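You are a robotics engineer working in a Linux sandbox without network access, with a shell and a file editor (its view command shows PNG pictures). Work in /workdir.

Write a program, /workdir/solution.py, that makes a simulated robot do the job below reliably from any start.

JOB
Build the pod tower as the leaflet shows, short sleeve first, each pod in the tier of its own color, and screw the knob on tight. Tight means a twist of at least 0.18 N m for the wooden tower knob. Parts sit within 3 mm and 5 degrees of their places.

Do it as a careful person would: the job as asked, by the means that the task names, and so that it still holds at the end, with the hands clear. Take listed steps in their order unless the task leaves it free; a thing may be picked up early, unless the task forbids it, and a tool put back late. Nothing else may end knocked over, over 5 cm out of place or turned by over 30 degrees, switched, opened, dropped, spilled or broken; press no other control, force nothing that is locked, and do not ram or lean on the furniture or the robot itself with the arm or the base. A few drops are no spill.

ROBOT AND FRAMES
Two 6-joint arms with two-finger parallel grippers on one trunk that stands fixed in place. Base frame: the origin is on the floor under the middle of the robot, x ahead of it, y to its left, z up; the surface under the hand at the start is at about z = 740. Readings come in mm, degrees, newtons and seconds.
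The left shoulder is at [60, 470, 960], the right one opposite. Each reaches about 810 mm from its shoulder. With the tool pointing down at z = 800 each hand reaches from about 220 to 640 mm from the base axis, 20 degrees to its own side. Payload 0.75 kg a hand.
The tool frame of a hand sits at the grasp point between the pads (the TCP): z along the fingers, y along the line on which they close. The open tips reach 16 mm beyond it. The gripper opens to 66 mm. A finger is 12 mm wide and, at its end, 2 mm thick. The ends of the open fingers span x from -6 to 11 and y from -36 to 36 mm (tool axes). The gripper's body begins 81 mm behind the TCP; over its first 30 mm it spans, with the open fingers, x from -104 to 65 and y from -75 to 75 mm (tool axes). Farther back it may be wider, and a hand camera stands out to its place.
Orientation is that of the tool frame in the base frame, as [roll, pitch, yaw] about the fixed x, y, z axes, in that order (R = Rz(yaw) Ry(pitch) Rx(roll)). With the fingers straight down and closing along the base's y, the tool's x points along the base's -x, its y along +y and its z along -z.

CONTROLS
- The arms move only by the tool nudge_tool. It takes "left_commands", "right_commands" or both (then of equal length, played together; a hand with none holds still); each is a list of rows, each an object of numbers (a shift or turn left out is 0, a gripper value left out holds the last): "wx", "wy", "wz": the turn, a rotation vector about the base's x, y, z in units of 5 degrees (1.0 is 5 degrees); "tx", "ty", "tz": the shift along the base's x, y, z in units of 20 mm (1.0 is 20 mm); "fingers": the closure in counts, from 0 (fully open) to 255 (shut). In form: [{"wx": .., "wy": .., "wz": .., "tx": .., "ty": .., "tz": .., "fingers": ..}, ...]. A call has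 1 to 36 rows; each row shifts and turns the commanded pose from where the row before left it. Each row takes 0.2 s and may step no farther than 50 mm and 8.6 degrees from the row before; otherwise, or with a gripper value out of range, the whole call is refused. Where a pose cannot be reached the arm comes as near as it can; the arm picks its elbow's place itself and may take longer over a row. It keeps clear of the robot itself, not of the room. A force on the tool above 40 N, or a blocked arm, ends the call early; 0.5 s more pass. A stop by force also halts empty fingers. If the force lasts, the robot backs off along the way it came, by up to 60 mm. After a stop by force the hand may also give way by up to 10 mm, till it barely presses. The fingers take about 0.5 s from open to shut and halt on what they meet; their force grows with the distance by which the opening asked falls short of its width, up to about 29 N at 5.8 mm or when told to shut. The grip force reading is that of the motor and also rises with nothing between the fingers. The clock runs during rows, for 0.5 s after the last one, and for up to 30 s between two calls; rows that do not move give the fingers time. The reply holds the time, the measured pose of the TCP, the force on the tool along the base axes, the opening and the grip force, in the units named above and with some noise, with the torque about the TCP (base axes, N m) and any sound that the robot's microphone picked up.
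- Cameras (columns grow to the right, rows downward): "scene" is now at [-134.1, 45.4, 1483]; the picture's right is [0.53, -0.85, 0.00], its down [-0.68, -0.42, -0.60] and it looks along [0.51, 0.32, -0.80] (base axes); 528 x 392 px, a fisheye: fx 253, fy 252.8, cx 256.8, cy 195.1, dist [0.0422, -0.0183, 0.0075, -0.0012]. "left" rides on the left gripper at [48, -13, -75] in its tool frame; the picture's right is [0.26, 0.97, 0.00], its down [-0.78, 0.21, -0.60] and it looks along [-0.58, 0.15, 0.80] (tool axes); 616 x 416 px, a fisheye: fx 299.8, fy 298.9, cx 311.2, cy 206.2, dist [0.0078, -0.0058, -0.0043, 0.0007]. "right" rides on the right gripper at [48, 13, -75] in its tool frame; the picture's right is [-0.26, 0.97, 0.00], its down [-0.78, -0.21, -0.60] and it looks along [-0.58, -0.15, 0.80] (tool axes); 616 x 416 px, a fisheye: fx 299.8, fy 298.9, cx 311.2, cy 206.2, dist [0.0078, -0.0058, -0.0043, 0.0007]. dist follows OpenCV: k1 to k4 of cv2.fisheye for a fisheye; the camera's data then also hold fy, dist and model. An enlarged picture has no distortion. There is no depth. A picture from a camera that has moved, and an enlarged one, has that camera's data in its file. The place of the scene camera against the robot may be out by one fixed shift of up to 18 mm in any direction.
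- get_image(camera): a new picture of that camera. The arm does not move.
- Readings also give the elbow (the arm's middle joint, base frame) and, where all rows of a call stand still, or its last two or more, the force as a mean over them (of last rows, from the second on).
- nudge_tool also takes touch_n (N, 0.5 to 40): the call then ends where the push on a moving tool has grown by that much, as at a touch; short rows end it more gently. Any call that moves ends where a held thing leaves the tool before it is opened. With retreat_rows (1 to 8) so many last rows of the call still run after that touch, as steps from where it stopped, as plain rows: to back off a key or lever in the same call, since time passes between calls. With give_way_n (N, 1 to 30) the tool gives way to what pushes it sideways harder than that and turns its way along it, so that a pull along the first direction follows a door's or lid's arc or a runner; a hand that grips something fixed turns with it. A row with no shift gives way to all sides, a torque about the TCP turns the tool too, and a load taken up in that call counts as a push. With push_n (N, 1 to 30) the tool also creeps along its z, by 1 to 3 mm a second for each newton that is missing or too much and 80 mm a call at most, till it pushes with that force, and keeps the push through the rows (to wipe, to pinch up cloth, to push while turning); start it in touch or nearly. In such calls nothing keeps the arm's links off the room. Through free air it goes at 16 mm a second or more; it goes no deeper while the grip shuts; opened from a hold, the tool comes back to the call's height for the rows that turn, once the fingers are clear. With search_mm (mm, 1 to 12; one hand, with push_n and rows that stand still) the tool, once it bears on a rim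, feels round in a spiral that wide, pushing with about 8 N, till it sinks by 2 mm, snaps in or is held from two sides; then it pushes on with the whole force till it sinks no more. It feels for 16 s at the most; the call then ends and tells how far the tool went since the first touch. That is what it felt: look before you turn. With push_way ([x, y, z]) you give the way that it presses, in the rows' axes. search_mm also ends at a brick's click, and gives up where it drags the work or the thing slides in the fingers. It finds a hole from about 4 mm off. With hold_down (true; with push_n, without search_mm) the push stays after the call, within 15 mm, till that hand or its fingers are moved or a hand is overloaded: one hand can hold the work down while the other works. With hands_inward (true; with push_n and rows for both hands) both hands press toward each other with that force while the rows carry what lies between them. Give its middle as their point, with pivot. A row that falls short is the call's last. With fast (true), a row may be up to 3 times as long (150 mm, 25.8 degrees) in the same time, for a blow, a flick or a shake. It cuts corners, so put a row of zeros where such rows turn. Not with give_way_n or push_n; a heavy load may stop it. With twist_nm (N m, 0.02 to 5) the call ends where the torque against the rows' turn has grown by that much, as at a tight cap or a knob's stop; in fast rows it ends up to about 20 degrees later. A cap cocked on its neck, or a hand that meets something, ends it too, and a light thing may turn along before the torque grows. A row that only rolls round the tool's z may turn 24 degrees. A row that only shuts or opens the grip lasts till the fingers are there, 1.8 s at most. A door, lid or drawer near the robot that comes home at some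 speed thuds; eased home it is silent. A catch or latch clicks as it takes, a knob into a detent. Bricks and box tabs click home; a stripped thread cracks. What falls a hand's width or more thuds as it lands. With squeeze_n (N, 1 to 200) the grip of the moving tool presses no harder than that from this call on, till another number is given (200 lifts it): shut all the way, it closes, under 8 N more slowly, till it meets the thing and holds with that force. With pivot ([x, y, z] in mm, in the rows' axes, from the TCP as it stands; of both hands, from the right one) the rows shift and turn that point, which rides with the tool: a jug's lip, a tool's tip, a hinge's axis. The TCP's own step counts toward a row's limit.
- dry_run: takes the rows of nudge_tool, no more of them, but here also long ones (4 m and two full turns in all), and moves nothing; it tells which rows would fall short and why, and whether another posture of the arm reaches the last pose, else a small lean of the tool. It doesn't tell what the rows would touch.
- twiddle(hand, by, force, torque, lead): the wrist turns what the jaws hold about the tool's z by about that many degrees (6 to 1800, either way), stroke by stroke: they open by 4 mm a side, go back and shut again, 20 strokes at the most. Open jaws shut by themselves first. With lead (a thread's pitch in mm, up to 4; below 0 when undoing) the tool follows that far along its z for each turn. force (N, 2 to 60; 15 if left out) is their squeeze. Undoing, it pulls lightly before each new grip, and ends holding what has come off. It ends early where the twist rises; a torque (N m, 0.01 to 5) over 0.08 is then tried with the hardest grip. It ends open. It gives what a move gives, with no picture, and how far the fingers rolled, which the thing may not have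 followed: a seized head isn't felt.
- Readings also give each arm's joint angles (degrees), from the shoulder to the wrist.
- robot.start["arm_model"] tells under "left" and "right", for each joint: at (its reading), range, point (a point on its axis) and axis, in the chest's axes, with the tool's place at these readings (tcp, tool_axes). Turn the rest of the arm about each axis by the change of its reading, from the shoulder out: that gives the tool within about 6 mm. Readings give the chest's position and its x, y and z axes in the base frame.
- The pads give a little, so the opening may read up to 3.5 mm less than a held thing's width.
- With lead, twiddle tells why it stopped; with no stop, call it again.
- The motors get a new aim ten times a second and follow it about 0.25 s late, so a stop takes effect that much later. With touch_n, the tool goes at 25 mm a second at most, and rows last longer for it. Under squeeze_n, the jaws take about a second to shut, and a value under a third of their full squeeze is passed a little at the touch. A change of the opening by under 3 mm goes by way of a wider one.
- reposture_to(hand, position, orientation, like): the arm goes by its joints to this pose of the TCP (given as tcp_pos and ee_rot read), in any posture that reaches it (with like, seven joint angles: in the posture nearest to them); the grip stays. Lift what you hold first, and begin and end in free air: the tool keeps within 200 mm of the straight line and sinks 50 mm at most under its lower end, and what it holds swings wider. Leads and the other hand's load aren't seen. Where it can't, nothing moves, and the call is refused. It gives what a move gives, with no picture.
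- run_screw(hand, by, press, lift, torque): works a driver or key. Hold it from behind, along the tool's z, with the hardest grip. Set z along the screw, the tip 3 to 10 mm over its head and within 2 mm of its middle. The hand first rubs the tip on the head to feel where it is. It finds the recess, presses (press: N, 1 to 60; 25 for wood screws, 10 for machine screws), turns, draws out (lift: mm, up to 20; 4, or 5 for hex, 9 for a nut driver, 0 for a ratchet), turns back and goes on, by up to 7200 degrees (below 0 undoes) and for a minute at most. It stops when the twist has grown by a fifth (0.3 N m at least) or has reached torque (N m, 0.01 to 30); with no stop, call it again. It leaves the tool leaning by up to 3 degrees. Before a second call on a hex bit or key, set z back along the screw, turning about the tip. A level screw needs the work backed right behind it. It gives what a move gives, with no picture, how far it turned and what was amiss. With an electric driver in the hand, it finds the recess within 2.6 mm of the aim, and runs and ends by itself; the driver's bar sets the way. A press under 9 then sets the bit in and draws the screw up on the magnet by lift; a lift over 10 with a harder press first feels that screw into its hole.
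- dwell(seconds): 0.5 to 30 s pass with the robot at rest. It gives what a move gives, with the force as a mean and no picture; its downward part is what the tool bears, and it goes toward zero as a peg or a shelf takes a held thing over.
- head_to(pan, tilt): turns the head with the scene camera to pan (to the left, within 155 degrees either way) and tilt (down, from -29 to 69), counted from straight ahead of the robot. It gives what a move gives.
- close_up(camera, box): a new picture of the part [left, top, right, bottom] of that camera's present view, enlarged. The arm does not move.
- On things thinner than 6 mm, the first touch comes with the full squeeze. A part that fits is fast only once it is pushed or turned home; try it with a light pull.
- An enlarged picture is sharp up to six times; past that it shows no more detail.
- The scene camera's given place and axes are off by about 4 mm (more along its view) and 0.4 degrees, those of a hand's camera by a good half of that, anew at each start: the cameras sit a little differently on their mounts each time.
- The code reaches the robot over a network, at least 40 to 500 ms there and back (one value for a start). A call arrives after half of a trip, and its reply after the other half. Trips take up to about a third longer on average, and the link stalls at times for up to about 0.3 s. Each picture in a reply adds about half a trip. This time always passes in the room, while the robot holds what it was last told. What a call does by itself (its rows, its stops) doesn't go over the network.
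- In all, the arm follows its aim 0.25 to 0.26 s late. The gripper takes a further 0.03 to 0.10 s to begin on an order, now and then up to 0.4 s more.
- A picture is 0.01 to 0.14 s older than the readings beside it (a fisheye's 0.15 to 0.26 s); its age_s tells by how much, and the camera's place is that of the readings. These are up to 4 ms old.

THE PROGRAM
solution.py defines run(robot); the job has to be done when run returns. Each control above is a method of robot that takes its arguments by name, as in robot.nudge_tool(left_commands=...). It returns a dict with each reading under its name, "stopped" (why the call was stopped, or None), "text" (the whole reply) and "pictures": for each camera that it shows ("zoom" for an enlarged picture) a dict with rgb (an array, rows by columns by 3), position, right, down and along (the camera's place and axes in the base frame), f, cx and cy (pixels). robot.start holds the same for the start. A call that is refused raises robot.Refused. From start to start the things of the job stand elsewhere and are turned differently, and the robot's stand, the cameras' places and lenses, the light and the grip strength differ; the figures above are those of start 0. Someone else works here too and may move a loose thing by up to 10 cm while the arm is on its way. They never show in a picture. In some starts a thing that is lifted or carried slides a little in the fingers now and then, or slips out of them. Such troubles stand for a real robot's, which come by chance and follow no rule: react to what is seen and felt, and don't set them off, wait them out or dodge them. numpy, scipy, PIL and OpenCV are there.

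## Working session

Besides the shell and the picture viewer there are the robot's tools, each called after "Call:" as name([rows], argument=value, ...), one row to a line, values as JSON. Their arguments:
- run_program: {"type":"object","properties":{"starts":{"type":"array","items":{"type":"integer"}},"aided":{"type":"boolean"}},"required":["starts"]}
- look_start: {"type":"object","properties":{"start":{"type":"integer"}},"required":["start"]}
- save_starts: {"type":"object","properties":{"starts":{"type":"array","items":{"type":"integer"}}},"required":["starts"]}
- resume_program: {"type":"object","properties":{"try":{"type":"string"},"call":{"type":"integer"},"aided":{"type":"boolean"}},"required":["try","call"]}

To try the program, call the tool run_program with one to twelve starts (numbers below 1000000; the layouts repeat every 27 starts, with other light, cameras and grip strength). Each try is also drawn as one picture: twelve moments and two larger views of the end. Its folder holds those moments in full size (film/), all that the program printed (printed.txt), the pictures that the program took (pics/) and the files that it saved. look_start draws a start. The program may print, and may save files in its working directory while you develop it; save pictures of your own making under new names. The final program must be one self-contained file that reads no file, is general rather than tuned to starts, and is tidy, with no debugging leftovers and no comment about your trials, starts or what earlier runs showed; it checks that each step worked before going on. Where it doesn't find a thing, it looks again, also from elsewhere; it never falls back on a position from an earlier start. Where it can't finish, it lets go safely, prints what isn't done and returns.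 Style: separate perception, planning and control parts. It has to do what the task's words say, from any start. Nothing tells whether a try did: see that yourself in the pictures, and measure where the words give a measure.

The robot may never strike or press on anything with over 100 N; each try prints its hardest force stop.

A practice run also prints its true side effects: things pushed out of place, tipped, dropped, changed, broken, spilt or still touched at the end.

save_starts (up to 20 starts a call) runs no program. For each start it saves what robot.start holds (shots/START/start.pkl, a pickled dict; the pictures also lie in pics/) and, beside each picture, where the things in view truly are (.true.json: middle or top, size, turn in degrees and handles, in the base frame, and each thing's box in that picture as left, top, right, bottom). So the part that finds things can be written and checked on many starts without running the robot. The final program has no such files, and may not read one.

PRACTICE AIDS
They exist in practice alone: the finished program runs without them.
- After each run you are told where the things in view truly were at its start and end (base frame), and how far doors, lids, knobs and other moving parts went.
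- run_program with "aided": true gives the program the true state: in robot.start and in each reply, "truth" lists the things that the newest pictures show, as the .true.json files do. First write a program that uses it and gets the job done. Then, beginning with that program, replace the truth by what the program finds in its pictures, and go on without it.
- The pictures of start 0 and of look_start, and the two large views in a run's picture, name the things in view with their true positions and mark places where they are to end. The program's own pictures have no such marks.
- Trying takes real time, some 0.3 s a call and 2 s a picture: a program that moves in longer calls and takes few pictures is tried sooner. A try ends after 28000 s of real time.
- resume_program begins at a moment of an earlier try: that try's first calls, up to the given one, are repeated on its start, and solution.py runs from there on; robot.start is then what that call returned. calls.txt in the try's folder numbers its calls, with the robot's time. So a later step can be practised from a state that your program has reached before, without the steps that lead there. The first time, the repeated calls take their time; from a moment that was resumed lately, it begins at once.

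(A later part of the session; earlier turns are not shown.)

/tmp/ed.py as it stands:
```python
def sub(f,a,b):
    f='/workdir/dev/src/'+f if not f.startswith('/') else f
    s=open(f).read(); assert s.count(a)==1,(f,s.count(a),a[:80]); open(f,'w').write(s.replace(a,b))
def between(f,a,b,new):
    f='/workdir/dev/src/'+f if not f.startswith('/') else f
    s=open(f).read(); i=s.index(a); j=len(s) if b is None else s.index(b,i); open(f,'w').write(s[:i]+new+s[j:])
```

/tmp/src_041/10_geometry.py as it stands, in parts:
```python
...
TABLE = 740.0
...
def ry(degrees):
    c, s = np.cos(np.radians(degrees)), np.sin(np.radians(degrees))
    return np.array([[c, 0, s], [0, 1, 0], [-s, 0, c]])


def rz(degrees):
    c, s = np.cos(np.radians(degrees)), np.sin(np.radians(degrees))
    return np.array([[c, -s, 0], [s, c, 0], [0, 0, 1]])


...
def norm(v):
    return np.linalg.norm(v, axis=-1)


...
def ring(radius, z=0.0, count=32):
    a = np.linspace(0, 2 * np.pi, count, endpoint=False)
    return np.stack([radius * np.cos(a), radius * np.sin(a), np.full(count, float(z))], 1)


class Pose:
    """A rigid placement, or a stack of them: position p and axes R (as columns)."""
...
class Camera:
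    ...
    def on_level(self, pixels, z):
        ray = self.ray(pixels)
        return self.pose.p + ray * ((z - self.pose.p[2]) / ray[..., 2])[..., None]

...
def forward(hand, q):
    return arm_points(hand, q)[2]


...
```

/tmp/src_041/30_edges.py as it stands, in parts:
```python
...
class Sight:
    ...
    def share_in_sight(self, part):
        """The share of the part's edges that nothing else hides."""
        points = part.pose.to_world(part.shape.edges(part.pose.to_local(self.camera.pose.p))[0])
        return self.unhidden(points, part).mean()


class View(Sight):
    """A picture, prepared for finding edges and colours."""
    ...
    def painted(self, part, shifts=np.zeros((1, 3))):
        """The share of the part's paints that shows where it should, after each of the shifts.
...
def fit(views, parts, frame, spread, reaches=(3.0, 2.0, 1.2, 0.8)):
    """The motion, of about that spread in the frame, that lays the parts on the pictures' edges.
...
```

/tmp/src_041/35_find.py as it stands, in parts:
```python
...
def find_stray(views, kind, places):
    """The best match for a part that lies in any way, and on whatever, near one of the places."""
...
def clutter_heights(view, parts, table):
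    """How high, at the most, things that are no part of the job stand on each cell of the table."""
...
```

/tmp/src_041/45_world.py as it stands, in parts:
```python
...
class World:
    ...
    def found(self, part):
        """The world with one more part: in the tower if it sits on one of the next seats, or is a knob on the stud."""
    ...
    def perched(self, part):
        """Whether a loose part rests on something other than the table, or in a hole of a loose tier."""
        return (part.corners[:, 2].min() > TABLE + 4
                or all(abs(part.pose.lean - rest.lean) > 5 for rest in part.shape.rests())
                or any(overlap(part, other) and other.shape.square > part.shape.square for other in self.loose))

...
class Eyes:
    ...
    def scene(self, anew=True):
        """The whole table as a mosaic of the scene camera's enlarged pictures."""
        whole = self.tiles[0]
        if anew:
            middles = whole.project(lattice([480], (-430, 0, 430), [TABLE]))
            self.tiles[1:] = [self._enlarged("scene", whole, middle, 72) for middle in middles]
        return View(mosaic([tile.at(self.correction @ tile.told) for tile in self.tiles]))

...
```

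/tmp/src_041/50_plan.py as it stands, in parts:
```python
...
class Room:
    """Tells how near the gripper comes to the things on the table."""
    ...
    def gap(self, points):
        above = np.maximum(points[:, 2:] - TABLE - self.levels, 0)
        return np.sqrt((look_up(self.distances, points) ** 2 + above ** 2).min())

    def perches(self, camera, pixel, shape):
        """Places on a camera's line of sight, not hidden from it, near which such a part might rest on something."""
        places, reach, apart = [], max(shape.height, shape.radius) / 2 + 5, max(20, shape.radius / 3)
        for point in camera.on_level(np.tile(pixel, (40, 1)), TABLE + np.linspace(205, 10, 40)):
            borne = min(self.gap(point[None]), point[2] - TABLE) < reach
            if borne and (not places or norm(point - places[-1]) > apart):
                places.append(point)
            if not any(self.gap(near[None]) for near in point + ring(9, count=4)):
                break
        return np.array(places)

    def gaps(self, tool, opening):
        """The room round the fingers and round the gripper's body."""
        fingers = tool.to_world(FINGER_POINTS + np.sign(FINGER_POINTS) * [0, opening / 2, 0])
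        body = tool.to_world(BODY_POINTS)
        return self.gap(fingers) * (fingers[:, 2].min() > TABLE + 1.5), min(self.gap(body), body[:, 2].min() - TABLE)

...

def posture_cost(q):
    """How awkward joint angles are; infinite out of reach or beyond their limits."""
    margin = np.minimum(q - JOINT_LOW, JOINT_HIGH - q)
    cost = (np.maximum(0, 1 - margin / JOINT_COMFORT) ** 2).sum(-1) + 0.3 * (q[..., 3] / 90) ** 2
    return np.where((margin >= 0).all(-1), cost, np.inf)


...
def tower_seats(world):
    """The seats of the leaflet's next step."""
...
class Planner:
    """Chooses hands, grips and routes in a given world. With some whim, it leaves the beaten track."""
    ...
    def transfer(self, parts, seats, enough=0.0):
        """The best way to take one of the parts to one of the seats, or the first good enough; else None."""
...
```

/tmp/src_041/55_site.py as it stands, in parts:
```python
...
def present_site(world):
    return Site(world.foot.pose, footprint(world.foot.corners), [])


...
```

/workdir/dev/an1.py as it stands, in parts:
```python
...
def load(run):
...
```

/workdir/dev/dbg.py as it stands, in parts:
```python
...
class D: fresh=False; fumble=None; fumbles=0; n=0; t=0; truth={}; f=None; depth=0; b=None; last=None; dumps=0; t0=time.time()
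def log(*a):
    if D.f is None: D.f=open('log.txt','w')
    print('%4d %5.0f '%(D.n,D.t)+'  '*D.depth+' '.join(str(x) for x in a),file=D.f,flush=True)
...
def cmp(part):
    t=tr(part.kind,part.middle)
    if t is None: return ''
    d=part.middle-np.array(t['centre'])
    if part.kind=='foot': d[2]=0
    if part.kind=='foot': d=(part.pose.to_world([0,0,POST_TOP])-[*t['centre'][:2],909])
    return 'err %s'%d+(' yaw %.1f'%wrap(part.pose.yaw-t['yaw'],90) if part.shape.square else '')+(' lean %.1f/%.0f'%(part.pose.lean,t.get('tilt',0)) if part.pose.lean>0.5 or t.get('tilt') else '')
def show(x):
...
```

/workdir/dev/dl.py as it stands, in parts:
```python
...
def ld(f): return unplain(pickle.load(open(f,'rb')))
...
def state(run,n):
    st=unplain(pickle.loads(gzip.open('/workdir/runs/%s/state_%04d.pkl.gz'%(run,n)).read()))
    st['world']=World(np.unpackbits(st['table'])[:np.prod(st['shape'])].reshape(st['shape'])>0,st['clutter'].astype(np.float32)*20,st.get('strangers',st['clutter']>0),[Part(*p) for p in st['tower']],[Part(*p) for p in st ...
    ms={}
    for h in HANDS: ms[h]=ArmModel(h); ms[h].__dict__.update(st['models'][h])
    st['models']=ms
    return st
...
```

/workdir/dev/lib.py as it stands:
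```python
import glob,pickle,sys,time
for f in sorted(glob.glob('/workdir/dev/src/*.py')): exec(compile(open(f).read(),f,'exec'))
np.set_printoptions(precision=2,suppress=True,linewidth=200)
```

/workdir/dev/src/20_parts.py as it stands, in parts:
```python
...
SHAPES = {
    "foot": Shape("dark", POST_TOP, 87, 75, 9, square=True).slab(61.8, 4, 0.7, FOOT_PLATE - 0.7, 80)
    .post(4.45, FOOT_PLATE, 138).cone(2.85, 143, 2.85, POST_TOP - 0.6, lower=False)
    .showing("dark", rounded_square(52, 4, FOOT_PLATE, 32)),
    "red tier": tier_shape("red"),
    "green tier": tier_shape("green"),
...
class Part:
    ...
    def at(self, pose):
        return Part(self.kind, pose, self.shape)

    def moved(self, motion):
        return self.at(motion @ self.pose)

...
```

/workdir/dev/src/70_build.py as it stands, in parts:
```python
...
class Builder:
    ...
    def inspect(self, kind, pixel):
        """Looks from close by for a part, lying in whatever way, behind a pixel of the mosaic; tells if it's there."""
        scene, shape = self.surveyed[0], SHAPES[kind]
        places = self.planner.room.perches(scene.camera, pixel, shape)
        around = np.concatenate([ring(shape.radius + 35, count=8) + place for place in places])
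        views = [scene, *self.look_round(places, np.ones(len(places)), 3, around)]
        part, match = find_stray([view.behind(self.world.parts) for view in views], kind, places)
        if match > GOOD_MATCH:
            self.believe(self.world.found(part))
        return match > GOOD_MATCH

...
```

```bash
cd /workdir && grep -h -E "FUMBLE|SETBACK|inspect|find_stray|seek|FALLEN|TRUE" runs/042_start150/log.txt runs/042_start208/log.txt | cut -c1-250; for s in 208 150 152; do python /tmp/tab.py ferrule 042 | grep " $s "; grep -A12 -E "place Pl\(\w+ (post|thread)" runs/042_start$s/log.txt | grep "lower  => False"; done
```

```text
  63   244   SETBACK the green pod is no longer where it was
  75   282   STOP FUMBLE at [ 381.3 -242.9  810.6]
  76   283   SETBACK the short sleeve slipped out of the fingers
  89   313   STOP FUMBLE at [370.4 -17.3 891.5]
  90   315   SETBACK the green pod slipped out of the fingers
  94   320 survey  => tower 1 loose 14 missing [] | foot err [ 0.9  3.6 -0. ] yaw 0.0 skews [] | FALLEN green pod@[474.9   4.4 754.9] lean 75 change 5984 (4s)
 110   360 survey  => tower 1 loose 14 missing [] | foot err [ 2.4  2.6 -0. ] yaw 0.3 skews [] | FALLEN green pod@[474.9   4.2 754.9] lean 75 change 7621 
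 129   410 survey  => tower 1 loose 14 missing [] | foot err [ 2.3  2.6 -0. ] yaw 0.4 skews [] | FALLEN green pod@[474.8   4.2 754.9] lean 75 change 8560 
 165   488 survey  => tower 2 loose 13 missing [] | foot err [ 1.5  2.7 -0. ] yaw 0.3 skews [] | FALLEN green pod@[474.8   4.1 754.9] lean 75 
 177   517   STOP FUMBLE at [ 430.5  -55.8 1005.7]
 178   518   SETBACK the red tier slipped out of the fingers
 182   524 survey  => tower 2 loose 11 missing ['red tier', 'green pod'] | foot err [ 1.8  2.7 -0. ] yaw 0.3 skews [] | TRUE green pod [([433.0, 0.0, 760.0], 77)] | TRUE red tier [([478.0, -40.0, 776.0], 18)] change 18415 (3s)
 182   524 seek green pod
 182   524   inspect green pod [751 469]
 194   567     find_stray  => 0.65 green pod@[452.4  -8.1 756.4] err [1.3 3.4 1.4] lean 76.8/77 places 3 (14s)
 199   591 survey  => tower 2 loose 12 missing ['red tier'] | foot err [ 1.8  2.7 -0. ] yaw 0.3 skews [] | TRUE red tier [([478.0, -40.0, 776.0], 18)] | FALLEN green pod@[451.7  -8.5 756.4] lean 77 change 18415 (2s)
 199   591 seek red tier
 199   591   inspect red tier [785 409]
 210   634     find_stray  => 0.90 red tier@[477.4 -34.5 764.2] err [ 2.3  3.8 -0.3] yaw -1.8 lean 16.6/18 places 3 (75s)
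 214   671 survey  => tower 2 loose 13 missing [] | foot err [ 1.8  2.7 -0. ] yaw 0.1 skews [] | FALLEN green pod@[451.7  -8.4 756.4] lean 77 | FALLEN red tier@[477.9 -35.2 764.2] lean 17 change 18415 
 239   723 survey  => tower 2 loose 12 missing ['red tier'] | foot err [ 1.8  2.7 -0. ] yaw 0.1 skews [] | TRUE red tier [([491.0, -41.0, 760.0], 8)] change 22513 (2s)
 239   723 seek red tier
 239   723   inspect red tier [787 406]
 249   756     find_stray  => 0.92 red tier@[491.4 -39.1 748.8] err [1.8 2.7 0.6] yaw 0.9 lean 7.9/8 places 4 (96s)
 253   795 survey  => tower 2 loose 13 missing [] | foot err [ 1.8  2.7 -0. ] yaw 0.2 skews [] | FALLEN red tier@[491.2 -38.8 748.8] lean 8 change 22513 
 120   326     STOP FUMBLE at [509.6 308.2 817.4]
 121   328   SETBACK the long sleeve slipped out of the fingers
 190   506   STOP FUMBLE at [370.8  19.8 882.7]
 191   508   SETBACK the short sleeve slipped out of the fingers
 195   513 survey  => tower 1 loose 13 missing ['short sleeve'] | foot err [-6.3  0.8 -0. ] yaw -0.2 skews [] | TRUE short sleeve [([354.0, 27.0, 750.0], 90)] change 4741 (3s)
 195   513 seek short sleeve
 195   513   inspect short sleeve [719 553]
 206   555     find_stray  => 0.82 short sleeve@[348.7  12.9 750.5] err [-5.9 -0.1  0.8] lean 88.9/90 places 1 (3s)
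 210   565 survey  => tower 1 loose 14 missing [] | foot err [-6.4  0.8 -0. ] yaw -0.2 skews [] | FALLEN short sleeve@[348.1  13.5 750.5] lean 89 change 4741 
 247   650   STOP FUMBLE at [412.7  86.5 933.3]
 248   652   SETBACK the short sleeve slipped out of the fingers
042 208 r t40 ray 65 est-true fw  2.1 side -0.5 z -1.0 | glide -0.1  0.1 | low  0.1 -0.2  0.6
 425  1016   lower  => False miss [ 0.   1.6 20.7] F [-2.9, -3.6, 5.3] 
042 150 r t30 ray 55 est-true fw -0.6 side  0.3 z -1.8 | glide -0.7  0.5 | low  1.0  0.8  0.5
 154   465   lower  => False miss [-0.1 -1.4 77.3] F [1.2, 0.4, -2.8] 
 156   469   lower  => False miss [ 0.3  0.5 85.8] F [-0.9, -0.8, 2.2] 
 296   898   lower  => False miss [-0.5  0.1 88.7] F [0.4, 0.9, -1.3] 
042 152 l t20 ray 47 est-true fw  0.4 side -0.8 z -1.9 | glide -0.4  0.2 | low  1.4 -0.9 -2.2
 326   663   lower  => False miss [-0.3 -0.6 21.3] F [-2.3, -2.6, -0.8] 
```

```bash
cd /workdir && python - <<'EOF'
exec(open('/tmp/ed.py').read())
between('50_plan.py',"    def perches(self","    def gaps(self","")
sub('50_plan.py','''def posture_cost(q):''','''def perches(world, camera, pixel, shape):
    """Places on a camera's line of sight, in front of the known parts, near which such a part might come to rest."""
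    room = Room(replace(world, clutter=np.zeros_like(world.clutter)))  # the part itself may pass for clutter
    places, reach, apart = [], max(shape.height, shape.radius) / 2 + 5, max(20, shape.radius / 3)
    for point in camera.on_level(np.tile(pixel, (40, 1)), TABLE + np.linspace(205, 10, 40)):
        borne = min(room.gap(point[None]), point[2] - TABLE) < reach
        if borne and (not places or norm(point - places[-1]) > apart):
            places.append(point)
        if not any(room.gap(near[None]) for near in point + ring(9, count=4)):
            break
    return np.array(places)


def posture_cost(q):''')
sub('70_build.py',"self.planner.room.perches(scene.camera, pixel, shape)","perches(self.world, scene.camera, pixel, shape)")
EOF
cat > /tmp/nat.py <<'EOF'
exec(open('/workdir/dev/dl.py').read())
import re
for f in sorted(glob.glob('/workdir/runs/0[234]*/log.txt')):
    run=f.split('/')[-2]; L=open(f).read().split('\n'); mv=None
    for i,l in enumerate(L):
        if 'slipped out' in l and not any('FUMBLE' in x for x in L[max(0,i-4):i]):
            j=max((k for k in range(i) if 'pick T' in L[k]),default=None)
            if j is None: continue
            g=[k for k in range(j,i) if 'fingers  =>' in L[k]]
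            if not g: continue
            n0,t0=map(float,L[g[0]].split()[:2]); st=[x for x in L[g[0]:i] if 'STOP' in x]
            n1,t1=map(float,(st[0] if st else l).split()[:2])
            try:
                if mv is None: mv=pickle.load(open(os.path.dirname(f)+'/moves.pkl','rb'))
                m=[x for x in mv if x[0]<=n1][-1]; p=forward(m[1],m[6]).p.round()
            except Exception as e: p=None
            print(run,re.search(r'T\((.*?)\]',L[j]).group(1)[:36],'calls %d secs %d'%(n1-n0,t1-t0),'at',p,st and st[0].split('STOP')[1][:40])
EOF
python /tmp/nat.py | tail -45
```

```text
025_start4 green pod@[ 397.8 -348.3  740.  calls 2 secs 5 at [ 414. -323. 1002.]  stopped in row 13 (right hand): the hel
025_start6 knob@[ 391.  -157.5  740.  calls 2 secs 10 at [520. 368. 817.]  stopped in row 36 (left hand): the held
027_start6 green tier@[ 561.  -180.6  740.  calls 2 secs 4 at [ 604. -220.  820.] []
029_start7 short sleeve@[ 309.5 -247.6  740.  calls 2 secs 5 at [ 314. -188.  936.]  stopped in row 13 (right hand): the hel
030_start102 short sleeve@[391.7 127.1 740.  calls 2 secs 6 at [394. 109. 928.]  stopped in row 12 (left hand): the held
030_start102 red tier@[602.1 307.5 740.  calls 2 secs 5 at [534.  78. 896.]  stopped in row 11 (left hand): the held
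030_start106 red pod@[450.5  25.8 740.  calls 2 secs 5 at None  stopped in row 8 (left hand): the held 
030_start106 green tier@[598.2 -14.6 740.  calls 16 secs 42 at None  stopped in row 20 (left hand): the held
031_start112 green pod@[439.  319.7 740.  calls 2 secs 5 at [ 446.  312. 1009.]  stopped in row 10 (left hand): the held
032_start114 red tier@[465.1 135.4 785.3 calls 1 secs 2 at [456. 155. 820.]  stopped in row 8 (left hand): the arm w
032_start114 red tier@[445.6 191.4 787.  calls 1 secs 2 at [438. 195. 832.]  stopped in row 8 (left hand): the arm w
032_start118 short sleeve@[313.8   4.3 740.  calls 15 secs 33 at [372.  86. 881.]  stopped in row 14 (left hand): the forc
032_start118 red pod@[ 348.6 -158.9  740.  calls 1 secs 4 at [ 352. -168.  834.]  stopped in row 7 (right hand): the held
036_start127 red tier@[601.6 167.4 740.  calls 2 secs 5 at [606. 185. 888.]  stopped in row 8 (left hand): the held 
036_start127 long sleeve@[372.7  19.2 740.  calls 1 secs 2 at [376.   7. 828.]  stopped in row 7 (left hand): the held 
036_start128 red pod@[321.7  66.  740.  calls 3 secs 10 at [439. 356. 834.] []
036_start128 green tier@[604.  -75.7 740.  calls 2 secs 5 at [605. -90. 966.]  stopped in row 9 (right hand): the held
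036_start128 ferrule@[ 322.5 -258.1  740.  calls 1 secs 3 at [ 321. -260.  806.]  stopped in row 7 (right hand): the held
036_start129 red tier@[603.1 308.8 740.  calls 2 secs 6 at [455. -27. 931.]  stopped in row 16 (left hand): the held
036_start129 red tier@[469.5  -8.6 748.2 calls 1 secs 3 at [474.  -5. 827.]  stopped in row 7 (left hand): the held 
036_start129 ferrule@[ 457.7 -359.5  740.  calls 2 secs 7 at [ 426. -202.  965.]  stopped in row 22 (right hand): the hel
037_start133 short sleeve@[419.1 300.4 740.  calls 15 secs 22 at [349.  87. 882.]  stopped in row 12 (left hand): the forc
037_start133 long sleeve@[398.1 477.6 740.  calls 2 secs 5 at [410. 450. 970.]  stopped in row 14 (left hand): the held
037_start133 ferrule@[538.4 437.7 740.  calls 8 secs 23 at [ 316.  515. 1073.]  stopped in row 17 (left hand): the held
037_start133 ferrule@[378.7 438.  740.  calls 8 secs 17 at [ 283.  543. 1082.]  stopped in row 19 (left hand): the held
038_start139 ferrule@[359.8 -46.3 740.  calls 1 secs 2 at [363. -48. 799.]  stopped in row 7 (right hand): the held
038_start140 red pod@[392.4 -53.1 740.  calls 2 secs 6 at [389. -53. 978.]  stopped in row 11 (left hand): the held
038_start142 red tier@[446.4 184.  740.  calls 2 secs 4 at [451. 193. 909.]  stopped in row 7 (left hand): the held 
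038_start142 knob@[421.9 301.  740.  calls 2 secs 4 at [422. 257. 871.]  stopped in row 10 (left hand): the held
039_start145 long sleeve@[443.1  74.8 740.  calls 2 secs 4 at [451. 106. 893.]  stopped in row 8 (left hand): the held 
039_start145 green pod@[339.6 431.1 740.  calls 2 secs 7 at [372. 379. 975.]  stopped in row 17 (left hand): the held
039_start146 green tier@[574.  -80.8 740.  calls 1 secs 2 at [572. -73. 811.]  stopped in row 7 (right hand): the held
039_start146 green pod@[489.5 274.3 740.  calls 2 secs 5 at [ 497.  269. 1010.]  stopped in row 11 (left hand): the held
039_start146 ferrule@[ 573.3 -172.4  754.  calls 22 secs 50 at [415.  39. 947.]  stopped in row 22 (right hand): the hel
039_start147 red pod@[306.2 361.4 740.  calls 2 secs 5 at [ 316.  361. 1009.]  stopped in row 11 (left hand): the held
039_start147 green tier@[ 530.8 -295.2  740.  calls 2 secs 4 at [ 476. -230.  865.]  stopped in row 10 (right hand): the hel
```

```bash
cd /workdir && cat > /tmp/s3.py <<'EOF'
exec(open('/workdir/dev/dl.py').read())
run,n,px=sys.argv[1],int(sys.argv[2]),np.array(list(map(int,sys.argv[3:5])))
st=state(run,n); w=st['world']
f=sorted(glob.glob('/workdir/runs/%s/stray_*'%run))[0]; a,r,t=ld(f); D.truth=st['truth']
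P=perches(w,st['scene'],px,SHAPES['red tier']); t0=time.time()
part,m=find_stray(a[0],'red tier',P); print(run,m,show(part),cmp(part),time.time()-t0)
w=w.found(part); w=replace(w,clutter=clutter_heights(View(st['scene']),w.parts,w.table)); pl=Planner(w,st['models'],1)
print('perched',w.perched(part),'direct',show(pl.transfer([part],tower_seats(w))))
for way in (plan_nearing,plan_moving_out,plan_making_room): print(way.__name__,show(way(pl,part,present_site(w))))
EOF
(python /tmp/s3.py 042_start205 138 676 591 > /tmp/a.txt 2>&1 &); python /tmp/s3.py 042_start151 141 706 564; sleep 3; cat /tmp/a.txt; cat dev/src/55_site.py
```

```text
042_start151 0.7997816030447907 red tier@[317.3  40.4 770.4] err [ 5.5 -3.  -0.5] yaw 3.0 lean 22.7/23 68.22352147102356
perched True direct None
plan_nearing T(red tier@[317.3  40.4 770.4] tilt20 cost0.8 Pl(left table [380. 520. 740.] rel0))
plan_moving_out T(red tier@[317.3  40.4 770.4] tilt20 cost0.9 Pl(left table [380. 520. 740.] rel0))
plan_making_room T(red pod@[290.4 167.1 740. ] tilt0 cost0.1 Pl(left table [500. 220. 740.] rel0))
042_start205 0.5151398517215546 red tier@[303.2  71.4 749.9] err [ 4.4 -2.7  0.8] yaw -0.8 lean 8.4/8 52.7259578704834
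perched True direct T(red tier@[303.2  71.4 749.9] tilt3 cost2.4 Pl(left post [398.   76.8 782. ] rel47))
plan_nearing T(red tier@[303.2  71.4 749.9] tilt8 cost1.4 Pl(left table [380. 520. 740.] rel0))
plan_moving_out T(red tier@[303.2  71.4 749.9] tilt8 cost1.5 Pl(left table [380. 520. 740.] rel0))
plan_making_room T(red pod@[308.2 -26.5 740. ] tilt0 cost0.1 Pl(left table [520. 260. 740.] rel0))

# ======================================================================================
# Planning: where the tower is built, and where parts are put aside
# ======================================================================================

UPRIGHT_REACH = 550.0  # how far from its shoulder a hand can screw the knob on


@dataclass
class Site:
    """Where the foot is to stand, the parts in its way, and the hand and tool pose that drag it there."""

    pose: Pose
    swept: np.ndarray
    blockers: list
    hand: str = None
    tool: Pose = None


def present_site(world):
    return Site(world.foot.pose, footprint(world.foot.corners), [])


def spans(points):
    """The level distances from the left and the right shoulder."""
    return np.stack([norm((points - SHOULDER[hand])[..., :2]) for hand in HANDS], -1)


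def drag_grip(planner, shift):
    """The cost, hand and tool pose of the best grip on the post for dragging the foot by the shift."""
    foot = planner.world.foot
    options = [(hand, tool) for tilt in (34, 42, 50, 58) for tool in side_grips(foot, tilt) for hand in HANDS]
    bounds = np.array([sum(planner.approach_strain(hand, tool.shifted(share * shift)) for share in (0, 0.5, 1.1)) / 3
                       for hand, tool in options])
    index, cost = cheapest(bounds, lambda i: planner.approach_crowding(foot, options[i][1]))
    return (cost, None, None) if index is None else (cost, *options[index])


def choose_site(planner):
    """A site where one hand can screw the knob on and both can serve the tower, with the least to clear away."""
    world = planner.world
    foot, plate = world.foot, world.foot.pose.to_world(rounded_square(62.5, 4, 0, 16))
    places = np.r_[[foot.pose.p], lattice(range(280, 620, 15), range(-240, 241, 15), [TABLE])]
    shifts, near, far = places - foot.pose.p, spans(places).min(1), spans(places).max(1)
    moving = norm(shifts) > 0
    bounds = norm(shifts) / 250 + 1.2 * moving
    bounds += (np.maximum(near - 500, 0) / 55) ** 2 + (np.maximum(far - 625, 0) / 45) ** 2
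    bounds[near > UPRIGHT_REACH - 20 * moving] = np.inf
    for knob in (part for part in world.loose if part.kind == "knob"):
        bounds += 0.8 * (spans(knob.middle)[spans(places).argmin(1)] > 570)
    inland, sites = distance_to(~world.table | (world.clutter > 0)), {}

    def further_cost(index):
        swept = np.r_[plate, plate + shifts[index]]
        sides = ConvexHull(swept[:, :2]).equations
        blockers = [part for part in world.loose
                    if moving[index] and (part.corners[:, :2] @ sides[:, :2].T + sides[:, 2]).max(1).min() < 22]
        sites[index] = Site(foot.pose.shifted(shifts[index]), footprint(swept), blockers)
        if not moving[index]:
            return 0.0
        if look_up(inland, plate + shifts[index]).min() < 30:
            return np.inf
        cost = sum(1 + 0.5 * part.shape.square for part in blockers)
        if bounds[index] + cost < best[0]:
            strain, sites[index].hand, sites[index].tool = drag_grip(planner, shifts[index])
            cost += strain / 2
            best[0] = min(best[0], bounds[index] + cost)
        return cost

    best = [np.inf]
    return sites.get(cheapest(bounds, further_cost)[0])


def free_spots(world, part, site):
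    """Seats on the open table for a part, the handiest first."""
    others = [footprint(other.corners) for other in world.without(part).parts]
    taken = np.any([~world.table, world.clutter > 0, site.swept, *others], axis=0)
    spots = lattice(range(260, 700, 20), range(-600, 601, 20), [TABLE])
    elbow_room = look_up(np.minimum(distance_to(taken), distance_to(site.swept) - 20), spots) - part.shape.radius
    near, main = spans(spots).min(1), spans(spots)[:, spans(site.pose.p).argmin()]
    behind = (spots[:, 0] > site.pose.p[0]) & (abs(spots[:, 1] - 1.3 * site.pose.p[1]) < 120)
    cost = (np.maximum(45 - elbow_room, 0) / 25) ** 2 + norm(spots - part.middle) / 700 + 1.5 * behind
    cost += (np.maximum(abs(near - 420) - 80, 0) / 70) ** 2
    cost += np.maximum(main - 530, 0) / (20 if part.kind == "knob" else 500)
    cost[elbow_room < 14] = np.inf
    for _ in range(45):
        if np.isinf(cost).all():
            break
        spot = spots[cost.argmin()]
        cost[norm(spots - spot) < 50] = np.inf
        yield spot


def table_seats(spot, rest, drop=6):
    turns = range(0, 90, 15) if rest.lean < 5 else range(0, 360, 30)
    return [Seat(Pose(spot, rz(angle)) @ rest, LIFT, drop, "table") for angle in turns]


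def readiness(planner, part, site):
    """A test of whether the part could go straight from a pose to the tower when its turn has come."""
    later = planner.given(planner.world.without(part).ahead(part.kind, site.pose))
    seats = tower_seats(later.world)
    return lambda pose: later.transfer([part.at(pose)], seats, enough=4) is not None


def plan_relay(planner, part, site):
    """A transfer that stands the part on a free spot from which it can go to the tower."""
    ready = readiness(planner, part, site)
    for spot in free_spots(planner.world, part, site):
        seats = table_seats(spot, Pose())
        plan = planner.transfer([part], seats, 1.0)
        if plan and ready(plan.placing.seat.pose):
            return plan
        seats = [seat for seat in seats if plan and part.shape.square and ready(seat.pose)]
        if seats and (plan := planner.transfer([part], seats, 1.0)):
            return plan
    return None


def plan_passing(planner, part, site):
    """A transfer that stands the part on a free spot from which it can be relayed."""
    ready, cleared = readiness(planner, part, site), planner.given(planner.world.without(part))
    spots = list(free_spots(planner.world, part, site))
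    goals = [table_seats(spot, Pose()) for spot in itertools.islice((s for s in spots if ready(Pose(s))), 3)]
    for spot in spots:
        plan = planner.transfer([part], table_seats(spot, Pose()), 1.0)
        if plan and any(cleared.transfer([part.at(plan.placing.seat.pose)], seats, 4) for seats in goals):
            return plan
    return None


def plan_standing(planner, part, site):
    """A transfer that stands the part on any free spot."""
    spots = free_spots(planner.world, part, site)
    return first(planner.transfer([part], table_seats(spot, Pose()), 1.0) for spot in spots)


def plan_laying(planner, part, site):
    """A transfer that lays a fallen part on its side in such a way that it can be stood up from there."""
    cleared = planner.given(planner.world.without(part))
    rests = sorted((rest for rest in part.shape.rests() if 5 < rest.lean < 120), key=lambda rest: rest.lean)
    for spot, rest in itertools.product(itertools.islice(free_spots(planner.world, part, site), 12), rests):
        shoulder = SHOULDER[HANDS[spans(spot).argmin()]]
        for seat in sorted(table_seats(spot, rest, 14), key=lambda s: s.pose.R[:, 2] @ (spot - shoulder))[:5]:
            plan = planner.transfer([part], [seat], 1.0)
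            if plan and cleared.transfer([part.at(seat.pose)], table_seats(spot, Pose()), 4):
                return plan
    return None


def plan_nearing(planner, part, site):
    """A transfer that takes a part which can't go straight to the tower one step nearer to that."""
    if part.pose.lean < 5 or (part.pose.lean > 175 and part.shape.two_way):
        ways = (plan_relay, plan_passing)
    else:
        ways = (plan_relay, plan_standing, plan_laying) if part.pose.lean < 125 else (plan_laying,)
    return first(way(planner, part, site) for way in ways)


def plan_moving_out(planner, part, site):
    """A transfer that takes a hemmed-in part into the open: upright, upside down, or else lying."""
    rests = sorted(part.shape.rests(), key=lambda rest: abs(wrap(rest.lean, 180)))
    spots = list(itertools.islice(free_spots(planner.world, part, site), 12))
    return first(planner.transfer([part], table_seats(spot, rest, 14), 1.0) for rest in rests for spot in spots)


def plan_making_room(planner, part, site):
    """A transfer that takes away another loose part which keeps the part from being brought to the tower."""
    world = planner.world
    others = [other for other in world.loose if other is not part]
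    others.sort(key=lambda other: norm(other.middle - part.middle) + norm(other.middle - site.pose.p))
    for other in others[:6]:
        freed = planner.given(world.without(other))
        plan = freed.transfer([part], tower_seats(world), 4) or plan_nearing(freed, part, site)
        if plan:
            around = ring(part.shape.radius + 50)
            needed = footprint(around + part.middle) | footprint(around + plan.placing.goal.p)
            if plan := plan_standing(planner, other, replace(site, swept=site.swept | needed)):
                return plan
    return None


def plan_setting_down(planner, hand, load, site):
    """A placing that puts a held part on a free spot: upright, or else in any way that it can rest."""
    for drop, rest in itertools.product((6, 25), sorted(load.shape.rests(), key=lambda rest: rest.lean)):
        for spot in free_spots(planner.world, load.at(Pose(site.pose.p)), site):
            if placing := planner.placing(hand, load, table_seats(spot, rest, drop)):
                return placing
    return None
```

```bash
cd /workdir && cat > /tmp/s4.py <<'EOF'
exec(open('/workdir/dev/dl.py').read())
for f in sorted(glob.glob('/workdir/runs/0[34]*/stray_*')):
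    run=f.split('/')[-2]
    if run in('042_start205','042_start151') and f!=sorted(glob.glob('/workdir/runs/%s/stray_*'%run))[0]: continue
    try: a,r,t=ld(f)
    except Exception as e: continue
    part=r[0]; D.truth=t
    if run=='042_start205': part=part.at(Pose([303.2,71.4,749.9],rz(2.2)@ry(-8.4)))
    if run=='042_start205':
        for reaches in ((6.0, 4.0, 3.0), (3.0, 2.0, 1.5)): part = part.moved(fit(a[0], [part], Pose(part.middle), (4, 4, 4, 10, 10, 10), reaches)[0])
    out=[]
    for v in a[0]:
        mo,s=fit([v],[part],Pose(part.middle),(2,)*6); out.append('e%.2f p%.2f s%.2f'%(s,v.painted(part.moved(mo))[0],v.share_in_sight(part)))
    print(run,a[1],'%.2f'%r[1],cmp(part)[:24],' | '.join(out))
EOF
python /tmp/s4.py
```

```text
032_start114 knob 0.42 err [ 5.  -1.1 -7.9] e0.81 p1.00 s0.82
032_start114 knob 0.05 err [ -52.  -265.1  -25. e0.10 p0.00 s0.86 | e0.17 p0.00 s0.89 | e0.17 p0.00 s0.96 | e0.07 p1.00 s0.19
032_start114 knob 0.12 err [-37.5 -54.5  39.1]  e0.22 p0.00 s1.00 | e0.23 p1.00 s0.38 | e0.28 p0.00 s0.45 | e0.06 p0.00 s1.00
032_start114 knob 0.13 err [-63.1 -40.6  78.9]  e0.39 p0.62 s1.00 | e0.27 p0.00 s1.00 | e0.12 p0.00 s1.00 | e0.09 p0.00 s1.00
032_start114 knob 0.11 err [-293.9  309.3  -16. e0.45 p0.00 s0.44 | e0.06 p0.00 s1.00 | e0.23 p0.56 s1.00 | e0.23 p0.00 s1.00
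032_start114 knob 0.11 err [-49.5 -67.5 108.7]  e0.26 p0.00 s1.00 | e0.11 p0.00 s1.00 | e0.16 p0.00 s1.00 | e0.37 p0.34 s1.00
032_start114 knob 0.09 err [   3.6 -123.8   -3. e0.10 p1.00 s0.73 | e0.20 p1.00 s0.74 | e0.06 p1.00 s0.74 | e0.08 p1.00 s0.73
032_start114 knob 0.12 err [-291.5  304.7   -5. e0.38 p1.00 s0.61 | e0.06 p0.00 s1.00 | e0.06 p0.03 s1.00 | e0.07 p0.29 s1.00
032_start115 knob 0.72 err [ 1.1 -5.4 -1.2] lea e0.67 p0.75 s0.99 | e0.75 p0.75 s0.97 | e0.86 p0.39 s1.00 | e0.91 p0.96 s1.00
032_start116 knob 0.83 err [-1.9 -0.9  1.1] lea e0.75 p0.83 s1.00 | e0.87 p1.00 s1.00 | e0.86 p0.95 s1.00 | e0.76 p0.92 s0.70
032_start116 red pod 0.05 err [147.5  -4.7  14.5]  e0.08 p0.15 s1.00 | e0.10 p0.00 s1.00 | e0.33 p0.00 s1.00 | e0.04 p0.00 s1.00
032_start116 red pod 0.25 err [-1.2 29.2 -1.4] lea e0.25 p0.05 s0.84 | e0.31 p0.06 s0.73 | e0.32 p1.00 s0.71 | e0.32 p0.00 s0.77
032_start116 red pod 0.15 err [14.5 29.6 -9.4] lea e0.29 p0.16 s0.66 | e0.22 p0.22 s0.95 | e0.30 p0.18 s0.63 | e0.28 p0.30 s0.52
032_start116 knob 0.87 err [-2.4 -0.3  0.1] e0.81 p0.96 s1.00 | e0.85 p1.00 s1.00 | e0.86 p1.00 s1.00 | e0.93 p0.88 s1.00
032_start117 green pod 0.80 err [-4.6  0.9  0.4] lea e0.88 p0.95 s1.00 | e0.98 p1.00 s0.56 | e0.91 p0.11 s1.00 | e0.93 p0.87 s1.00
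032_start117 long sleeve 0.84 err [-2.1  2.9 -0.3] lea e0.86 p0.90 s0.86 | e0.88 p0.99 s0.92 | e0.91 p0.92 s0.84 | e0.87 p0.90 s0.95
032_start117 knob 0.21 err [-11.5  61.6 -15. ]  e0.22 p1.00 s0.57 | e0.66 p0.00 s0.63 | e0.25 p0.00 s0.67 | e0.26 p1.00 s0.65
032_start117 knob 0.40 err [-13.8  55.3 -17.6]  e0.23 p1.00 s0.60 | e0.73 p1.00 s0.61 | e0.26 p1.00 s0.49 | e0.00 p1.00 s0.00
032_start117 knob 0.31 err [-67.   57.3 -80.4]  e0.54 p1.00 s0.39 | e0.70 p1.00 s0.24 | e0.77 p1.00 s0.30 | e0.00 p1.00 s0.06
032_start117 knob 0.24 err [-59.2 -22.1 -23.3]  e0.34 p1.00 s0.53 | e0.26 p1.00 s0.53 | e0.22 p1.00 s0.41 | e0.13 p1.00 s0.43
032_start118 red pod 0.05 err [110.3  73.6 -13.1]  e0.06 p0.00 s0.89 | e0.11 p0.00 s1.00 | e0.16 p0.00 s1.00 | e0.20 p0.00 s1.00
032_start118 red pod 0.08 err [199.8  63.7 -33.8]  e0.15 p0.00 s0.59 | e0.18 p0.00 s0.51 | e0.31 p0.00 s0.52 | e0.30 p0.00 s0.54
032_start118 red pod 0.04 err [ -13.6 -328.5  -32. e0.00 p0.00 s1.00 | e0.31 p0.00 s0.98 | e0.01 p0.00 s1.00 | e0.03 p0.00 s0.83
032_start118 red pod 0.06 err [ -48.7 -365.7  -20. e0.28 p0.00 s1.00 | e0.00 p1.00 s0.00 | e0.12 p0.00 s1.00 | e0.08 p0.00 s1.00
032_start119 green pod 0.79 err [-6.9 -1.8  0.7] lea e0.88 p0.95 s0.97 | e0.94 p1.00 s0.90 | e0.90 p0.94 s0.99 | e0.56 p1.00 s0.36
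036_start129 red tier 0.89 err [-0.   1.8  0.1] yaw e0.88 p1.00 s0.96 | e0.87 p1.00 s0.95 | e0.97 p1.00 s0.85 | e0.89 p1.00 s0.47
036_start129 red tier 0.85 err [0.5 1.8 0.2] yaw -0 e0.84 p1.00 s0.96 | e0.90 p1.00 s0.92 | e0.88 p1.00 s0.92 | e0.89 p1.00 s0.84
039_start143 green tier 0.88 err [-3.4 -3.1 -0.2] yaw e0.94 p1.00 s0.97 | e0.90 p1.00 s0.74 | e0.89 p0.94 s0.54 | e0.86 p0.86 s0.92
039_start145 ferrule 0.25 err [229.1   8.5 826. ]  e0.36 p1.00 s0.68 | e0.21 p0.00 s0.63 | e0.28 p1.00 s0.67 | e0.20 p1.00 s0.16
039_start145 ferrule 0.37 err [258.1   1.3 818.8]  e0.29 p1.00 s0.30 | e0.41 p1.00 s0.38 | e0.49 p1.00 s0.39 | e0.43 p1.00 s0.42
039_start145 ferrule 0.27 err [249.3  74.1 820. ]  e0.40 p0.00 s0.58 | e0.39 p1.00 s0.54 | e0.32 p1.00 s0.41 | e0.25 p1.00 s0.68
039_start145 ferrule 0.26 err [227.5   9.3 832.3]  e0.33 p1.00 s0.88 | e0.22 p0.00 s0.78 | e0.27 p1.00 s0.88 | e0.18 p0.00 s0.31
039_start145 ferrule 0.46 err [257.6   1.1 819. ]  e0.81 p1.00 s0.33 | e0.52 p1.00 s0.39 | e0.51 p1.00 s0.40 | e0.51 p1.00 s0.41
039_start145 ferrule 0.34 err [249.1  73.1 821. ]  e0.50 p0.00 s0.61 | e0.35 p1.00 s0.56 | e0.37 p1.00 s0.46 | e0.54 p1.00 s0.67
039_start145 ferrule 0.26 err [228.4   9.8 832.5]  e0.29 p1.00 s0.77 | e0.22 p0.00 s0.79 | e0.21 p1.00 s0.89 | e0.21 p1.00 s0.30
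039_start145 ferrule 0.36 err [258.2   0.7 818.8]  e0.32 p1.00 s0.31 | e0.51 p1.00 s0.39 | e0.46 p1.00 s0.40 | e0.35 p1.00 s0.42
039_start145 ferrule 0.40 err [248.9  73.4 819.9]  e0.38 p0.00 s0.64 | e0.34 p1.00 s0.59 | e0.48 p1.00 s0.46 | e0.48 p1.00 s0.58
039_start145 ferrule 0.26 err [229.8  10.7 833.4]  e0.35 p1.00 s0.76 | e0.22 p0.00 s0.79 | e0.23 p1.00 s0.84 | e0.09 p0.00 s0.25
039_start145 ferrule 0.27 err [229.9  10.6 832.8]  e0.35 p1.00 s0.76 | e0.25 p0.00 s0.79 | e0.15 p1.00 s0.81 | e0.18 p0.00 s0.30
039_start145 ferrule 0.42 err [252.5  71.7 820.6]  e0.46 p1.00 s0.55 | e0.48 p1.00 s0.50 | e0.48 p1.00 s0.38 | e0.49 p1.00 s0.42
039_start145 ferrule 0.24 err [228.5   9.7 832.2]  e0.29 p1.00 s0.72 | e0.23 p0.00 s0.78 | e0.24 p1.00 s0.79 | e0.06 p1.00 s0.25
039_start145 ferrule 0.26 err [258.4  -0.6 822.5]  e0.11 p1.00 s0.41 | e0.52 p1.00 s0.53 | e0.19 p1.00 s0.50 | e0.47 p1.00 s0.41
039_start145 ferrule 0.37 err [248.   63.6 820.1]  e0.32 p0.00 s0.44 | e0.49 p1.00 s0.46 | e0.60 p1.00 s0.41 | e0.61 p1.00 s0.40
039_start145 ferrule 0.42 err [238.7  10.6 820.6]  e0.74 p1.00 s0.51 | e0.58 p1.00 s0.39 | e0.30 p1.00 s0.45 | e0.00 p1.00 s0.00
039_start145 ferrule 0.27 err [259.3  -1.7 819.2]  e0.05 p1.00 s0.31 | e0.48 p1.00 s0.34 | e0.29 p1.00 s0.39 | e0.33 p1.00 s0.37
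039_start145 ferrule 0.46 err [252.5  71.5 820.4]  e0.48 p1.00 s0.54 | e0.53 p1.00 s0.50 | e0.58 p1.00 s0.39 | e0.61 p1.00 s0.42
039_start145 ferrule 0.24 err [229.6  10.7 833.1]  e0.38 p1.00 s0.76 | e0.25 p0.00 s0.79 | e0.22 p1.00 s0.84 | e0.29 p0.00 s0.24
039_start145 ferrule 0.43 err [255.8   7.7 820.1]  e0.75 p1.00 s0.40 | e0.47 p1.00 s0.49 | e0.55 p1.00 s0.54 | e0.47 p1.00 s0.15
039_start145 ferrule 0.46 err [252.6  71.1 820.7]  e0.58 p1.00 s0.42 | e0.46 p1.00 s0.47 | e0.46 p1.00 s0.39 | e0.52 p1.00 s0.55
039_start146 long sleeve 0.76 err [-5.9 -0.3  0.6] lea e0.74 p1.00 s1.00 | e0.90 p1.00 s1.00 | e0.70 p1.00 s1.00 | e0.94 p0.80 s1.00
039_start148 long sleeve 0.78 err [ 2.4 -0.  -0.9] lea e0.67 p1.00 s1.00 | e0.88 p1.00 s1.00 | e0.77 p1.00 s0.73 | e0.96 p1.00 s0.92
039_start148 long sleeve 0.73 err [ 0.5 -1.1 -0.7] lea e0.74 p1.00 s1.00 | e0.90 p1.00 s1.00 | e0.78 p1.00 s1.00 | e0.87 p1.00 s1.00
042_start150 green pod 0.65 err [1.3 3.4 1.4] lean 7 e0.66 p0.79 s1.00 | e0.69 p0.71 s1.00 | e0.59 p0.42 s1.00 | e0.81 p0.81 s1.00
042_start150 red tier 0.90 err [ 2.3  3.8 -0.3] yaw e0.92 p1.00 s0.97 | e0.89 p1.00 s0.81 | e0.89 p1.00 s0.99 | e0.91 p1.00 s0.92
042_start150 red tier 0.92 err [1.8 2.7 0.6] yaw 0. e0.86 p1.00 s0.98 | e0.97 p1.00 s0.96 | e0.86 p1.00 s0.33 | e0.92 p1.00 s0.85
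042_start151 red tier 0.19 err [-37.3  -5.6  71.2]  e0.34 p1.00 s1.00 | e0.22 p0.58 s0.58 | e0.21 p0.40 s0.67 | e0.13 p0.34 s0.85
042_start205 red tier 0.30 err [ 4.4 -2.7  0.8] yaw e0.91 p1.00 s1.00 | e0.89 p0.00 s1.00 | e0.85 p0.18 s0.89 | e0.86 p0.24 s0.80
042_start208 short sleeve 0.82 err [-5.9 -0.1  0.8] lea e0.80 p1.00 s1.00 | e0.69 p1.00 s1.00 | e0.86 p1.00 s1.00 | e0.94 p1.00 s1.00
```

```bash
cd /workdir; cat mk.sh; wc -l dev/src/*; ls runs | tail -20; diff -rq dev/src /tmp/src_041
```

```text
#!/bin/bash
# mk.sh [extra python line]  -> development solution ; mk.sh final -> plain
cd /workdir
if [ "$1" = final ]; then cat dev/src/*.py > solution.py; else cat dev/src/*.py dev/dbg.py > solution.py; echo "$1" >> solution.py; fi
python -c "import ast;ast.parse(open('solution.py').read())" && wc -l solution.py
    17 dev/src/00_head.py
   236 dev/src/10_geometry.py
   259 dev/src/20_parts.py
   204 dev/src/30_edges.py
   184 dev/src/35_find.py
    63 dev/src/40_calib.py
   300 dev/src/45_world.py
   400 dev/src/50_plan.py
   189 dev/src/55_site.py
   163 dev/src/60_arm.py
   518 dev/src/70_build.py
  2533 total
039_start147
039_start148
040_start200
040_start201
040_start202
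040_start203
040_start204
040_start205
041_start206
041_start207
041_start208
041_start209
041_start210
041_start211
042_start149
042_start150
042_start151
042_start152
042_start205
042_start208
Files dev/src/20_parts.py and /tmp/src_041/20_parts.py differ
Files dev/src/50_plan.py and /tmp/src_041/50_plan.py differ
Files dev/src/70_build.py and /tmp/src_041/70_build.py differ
```

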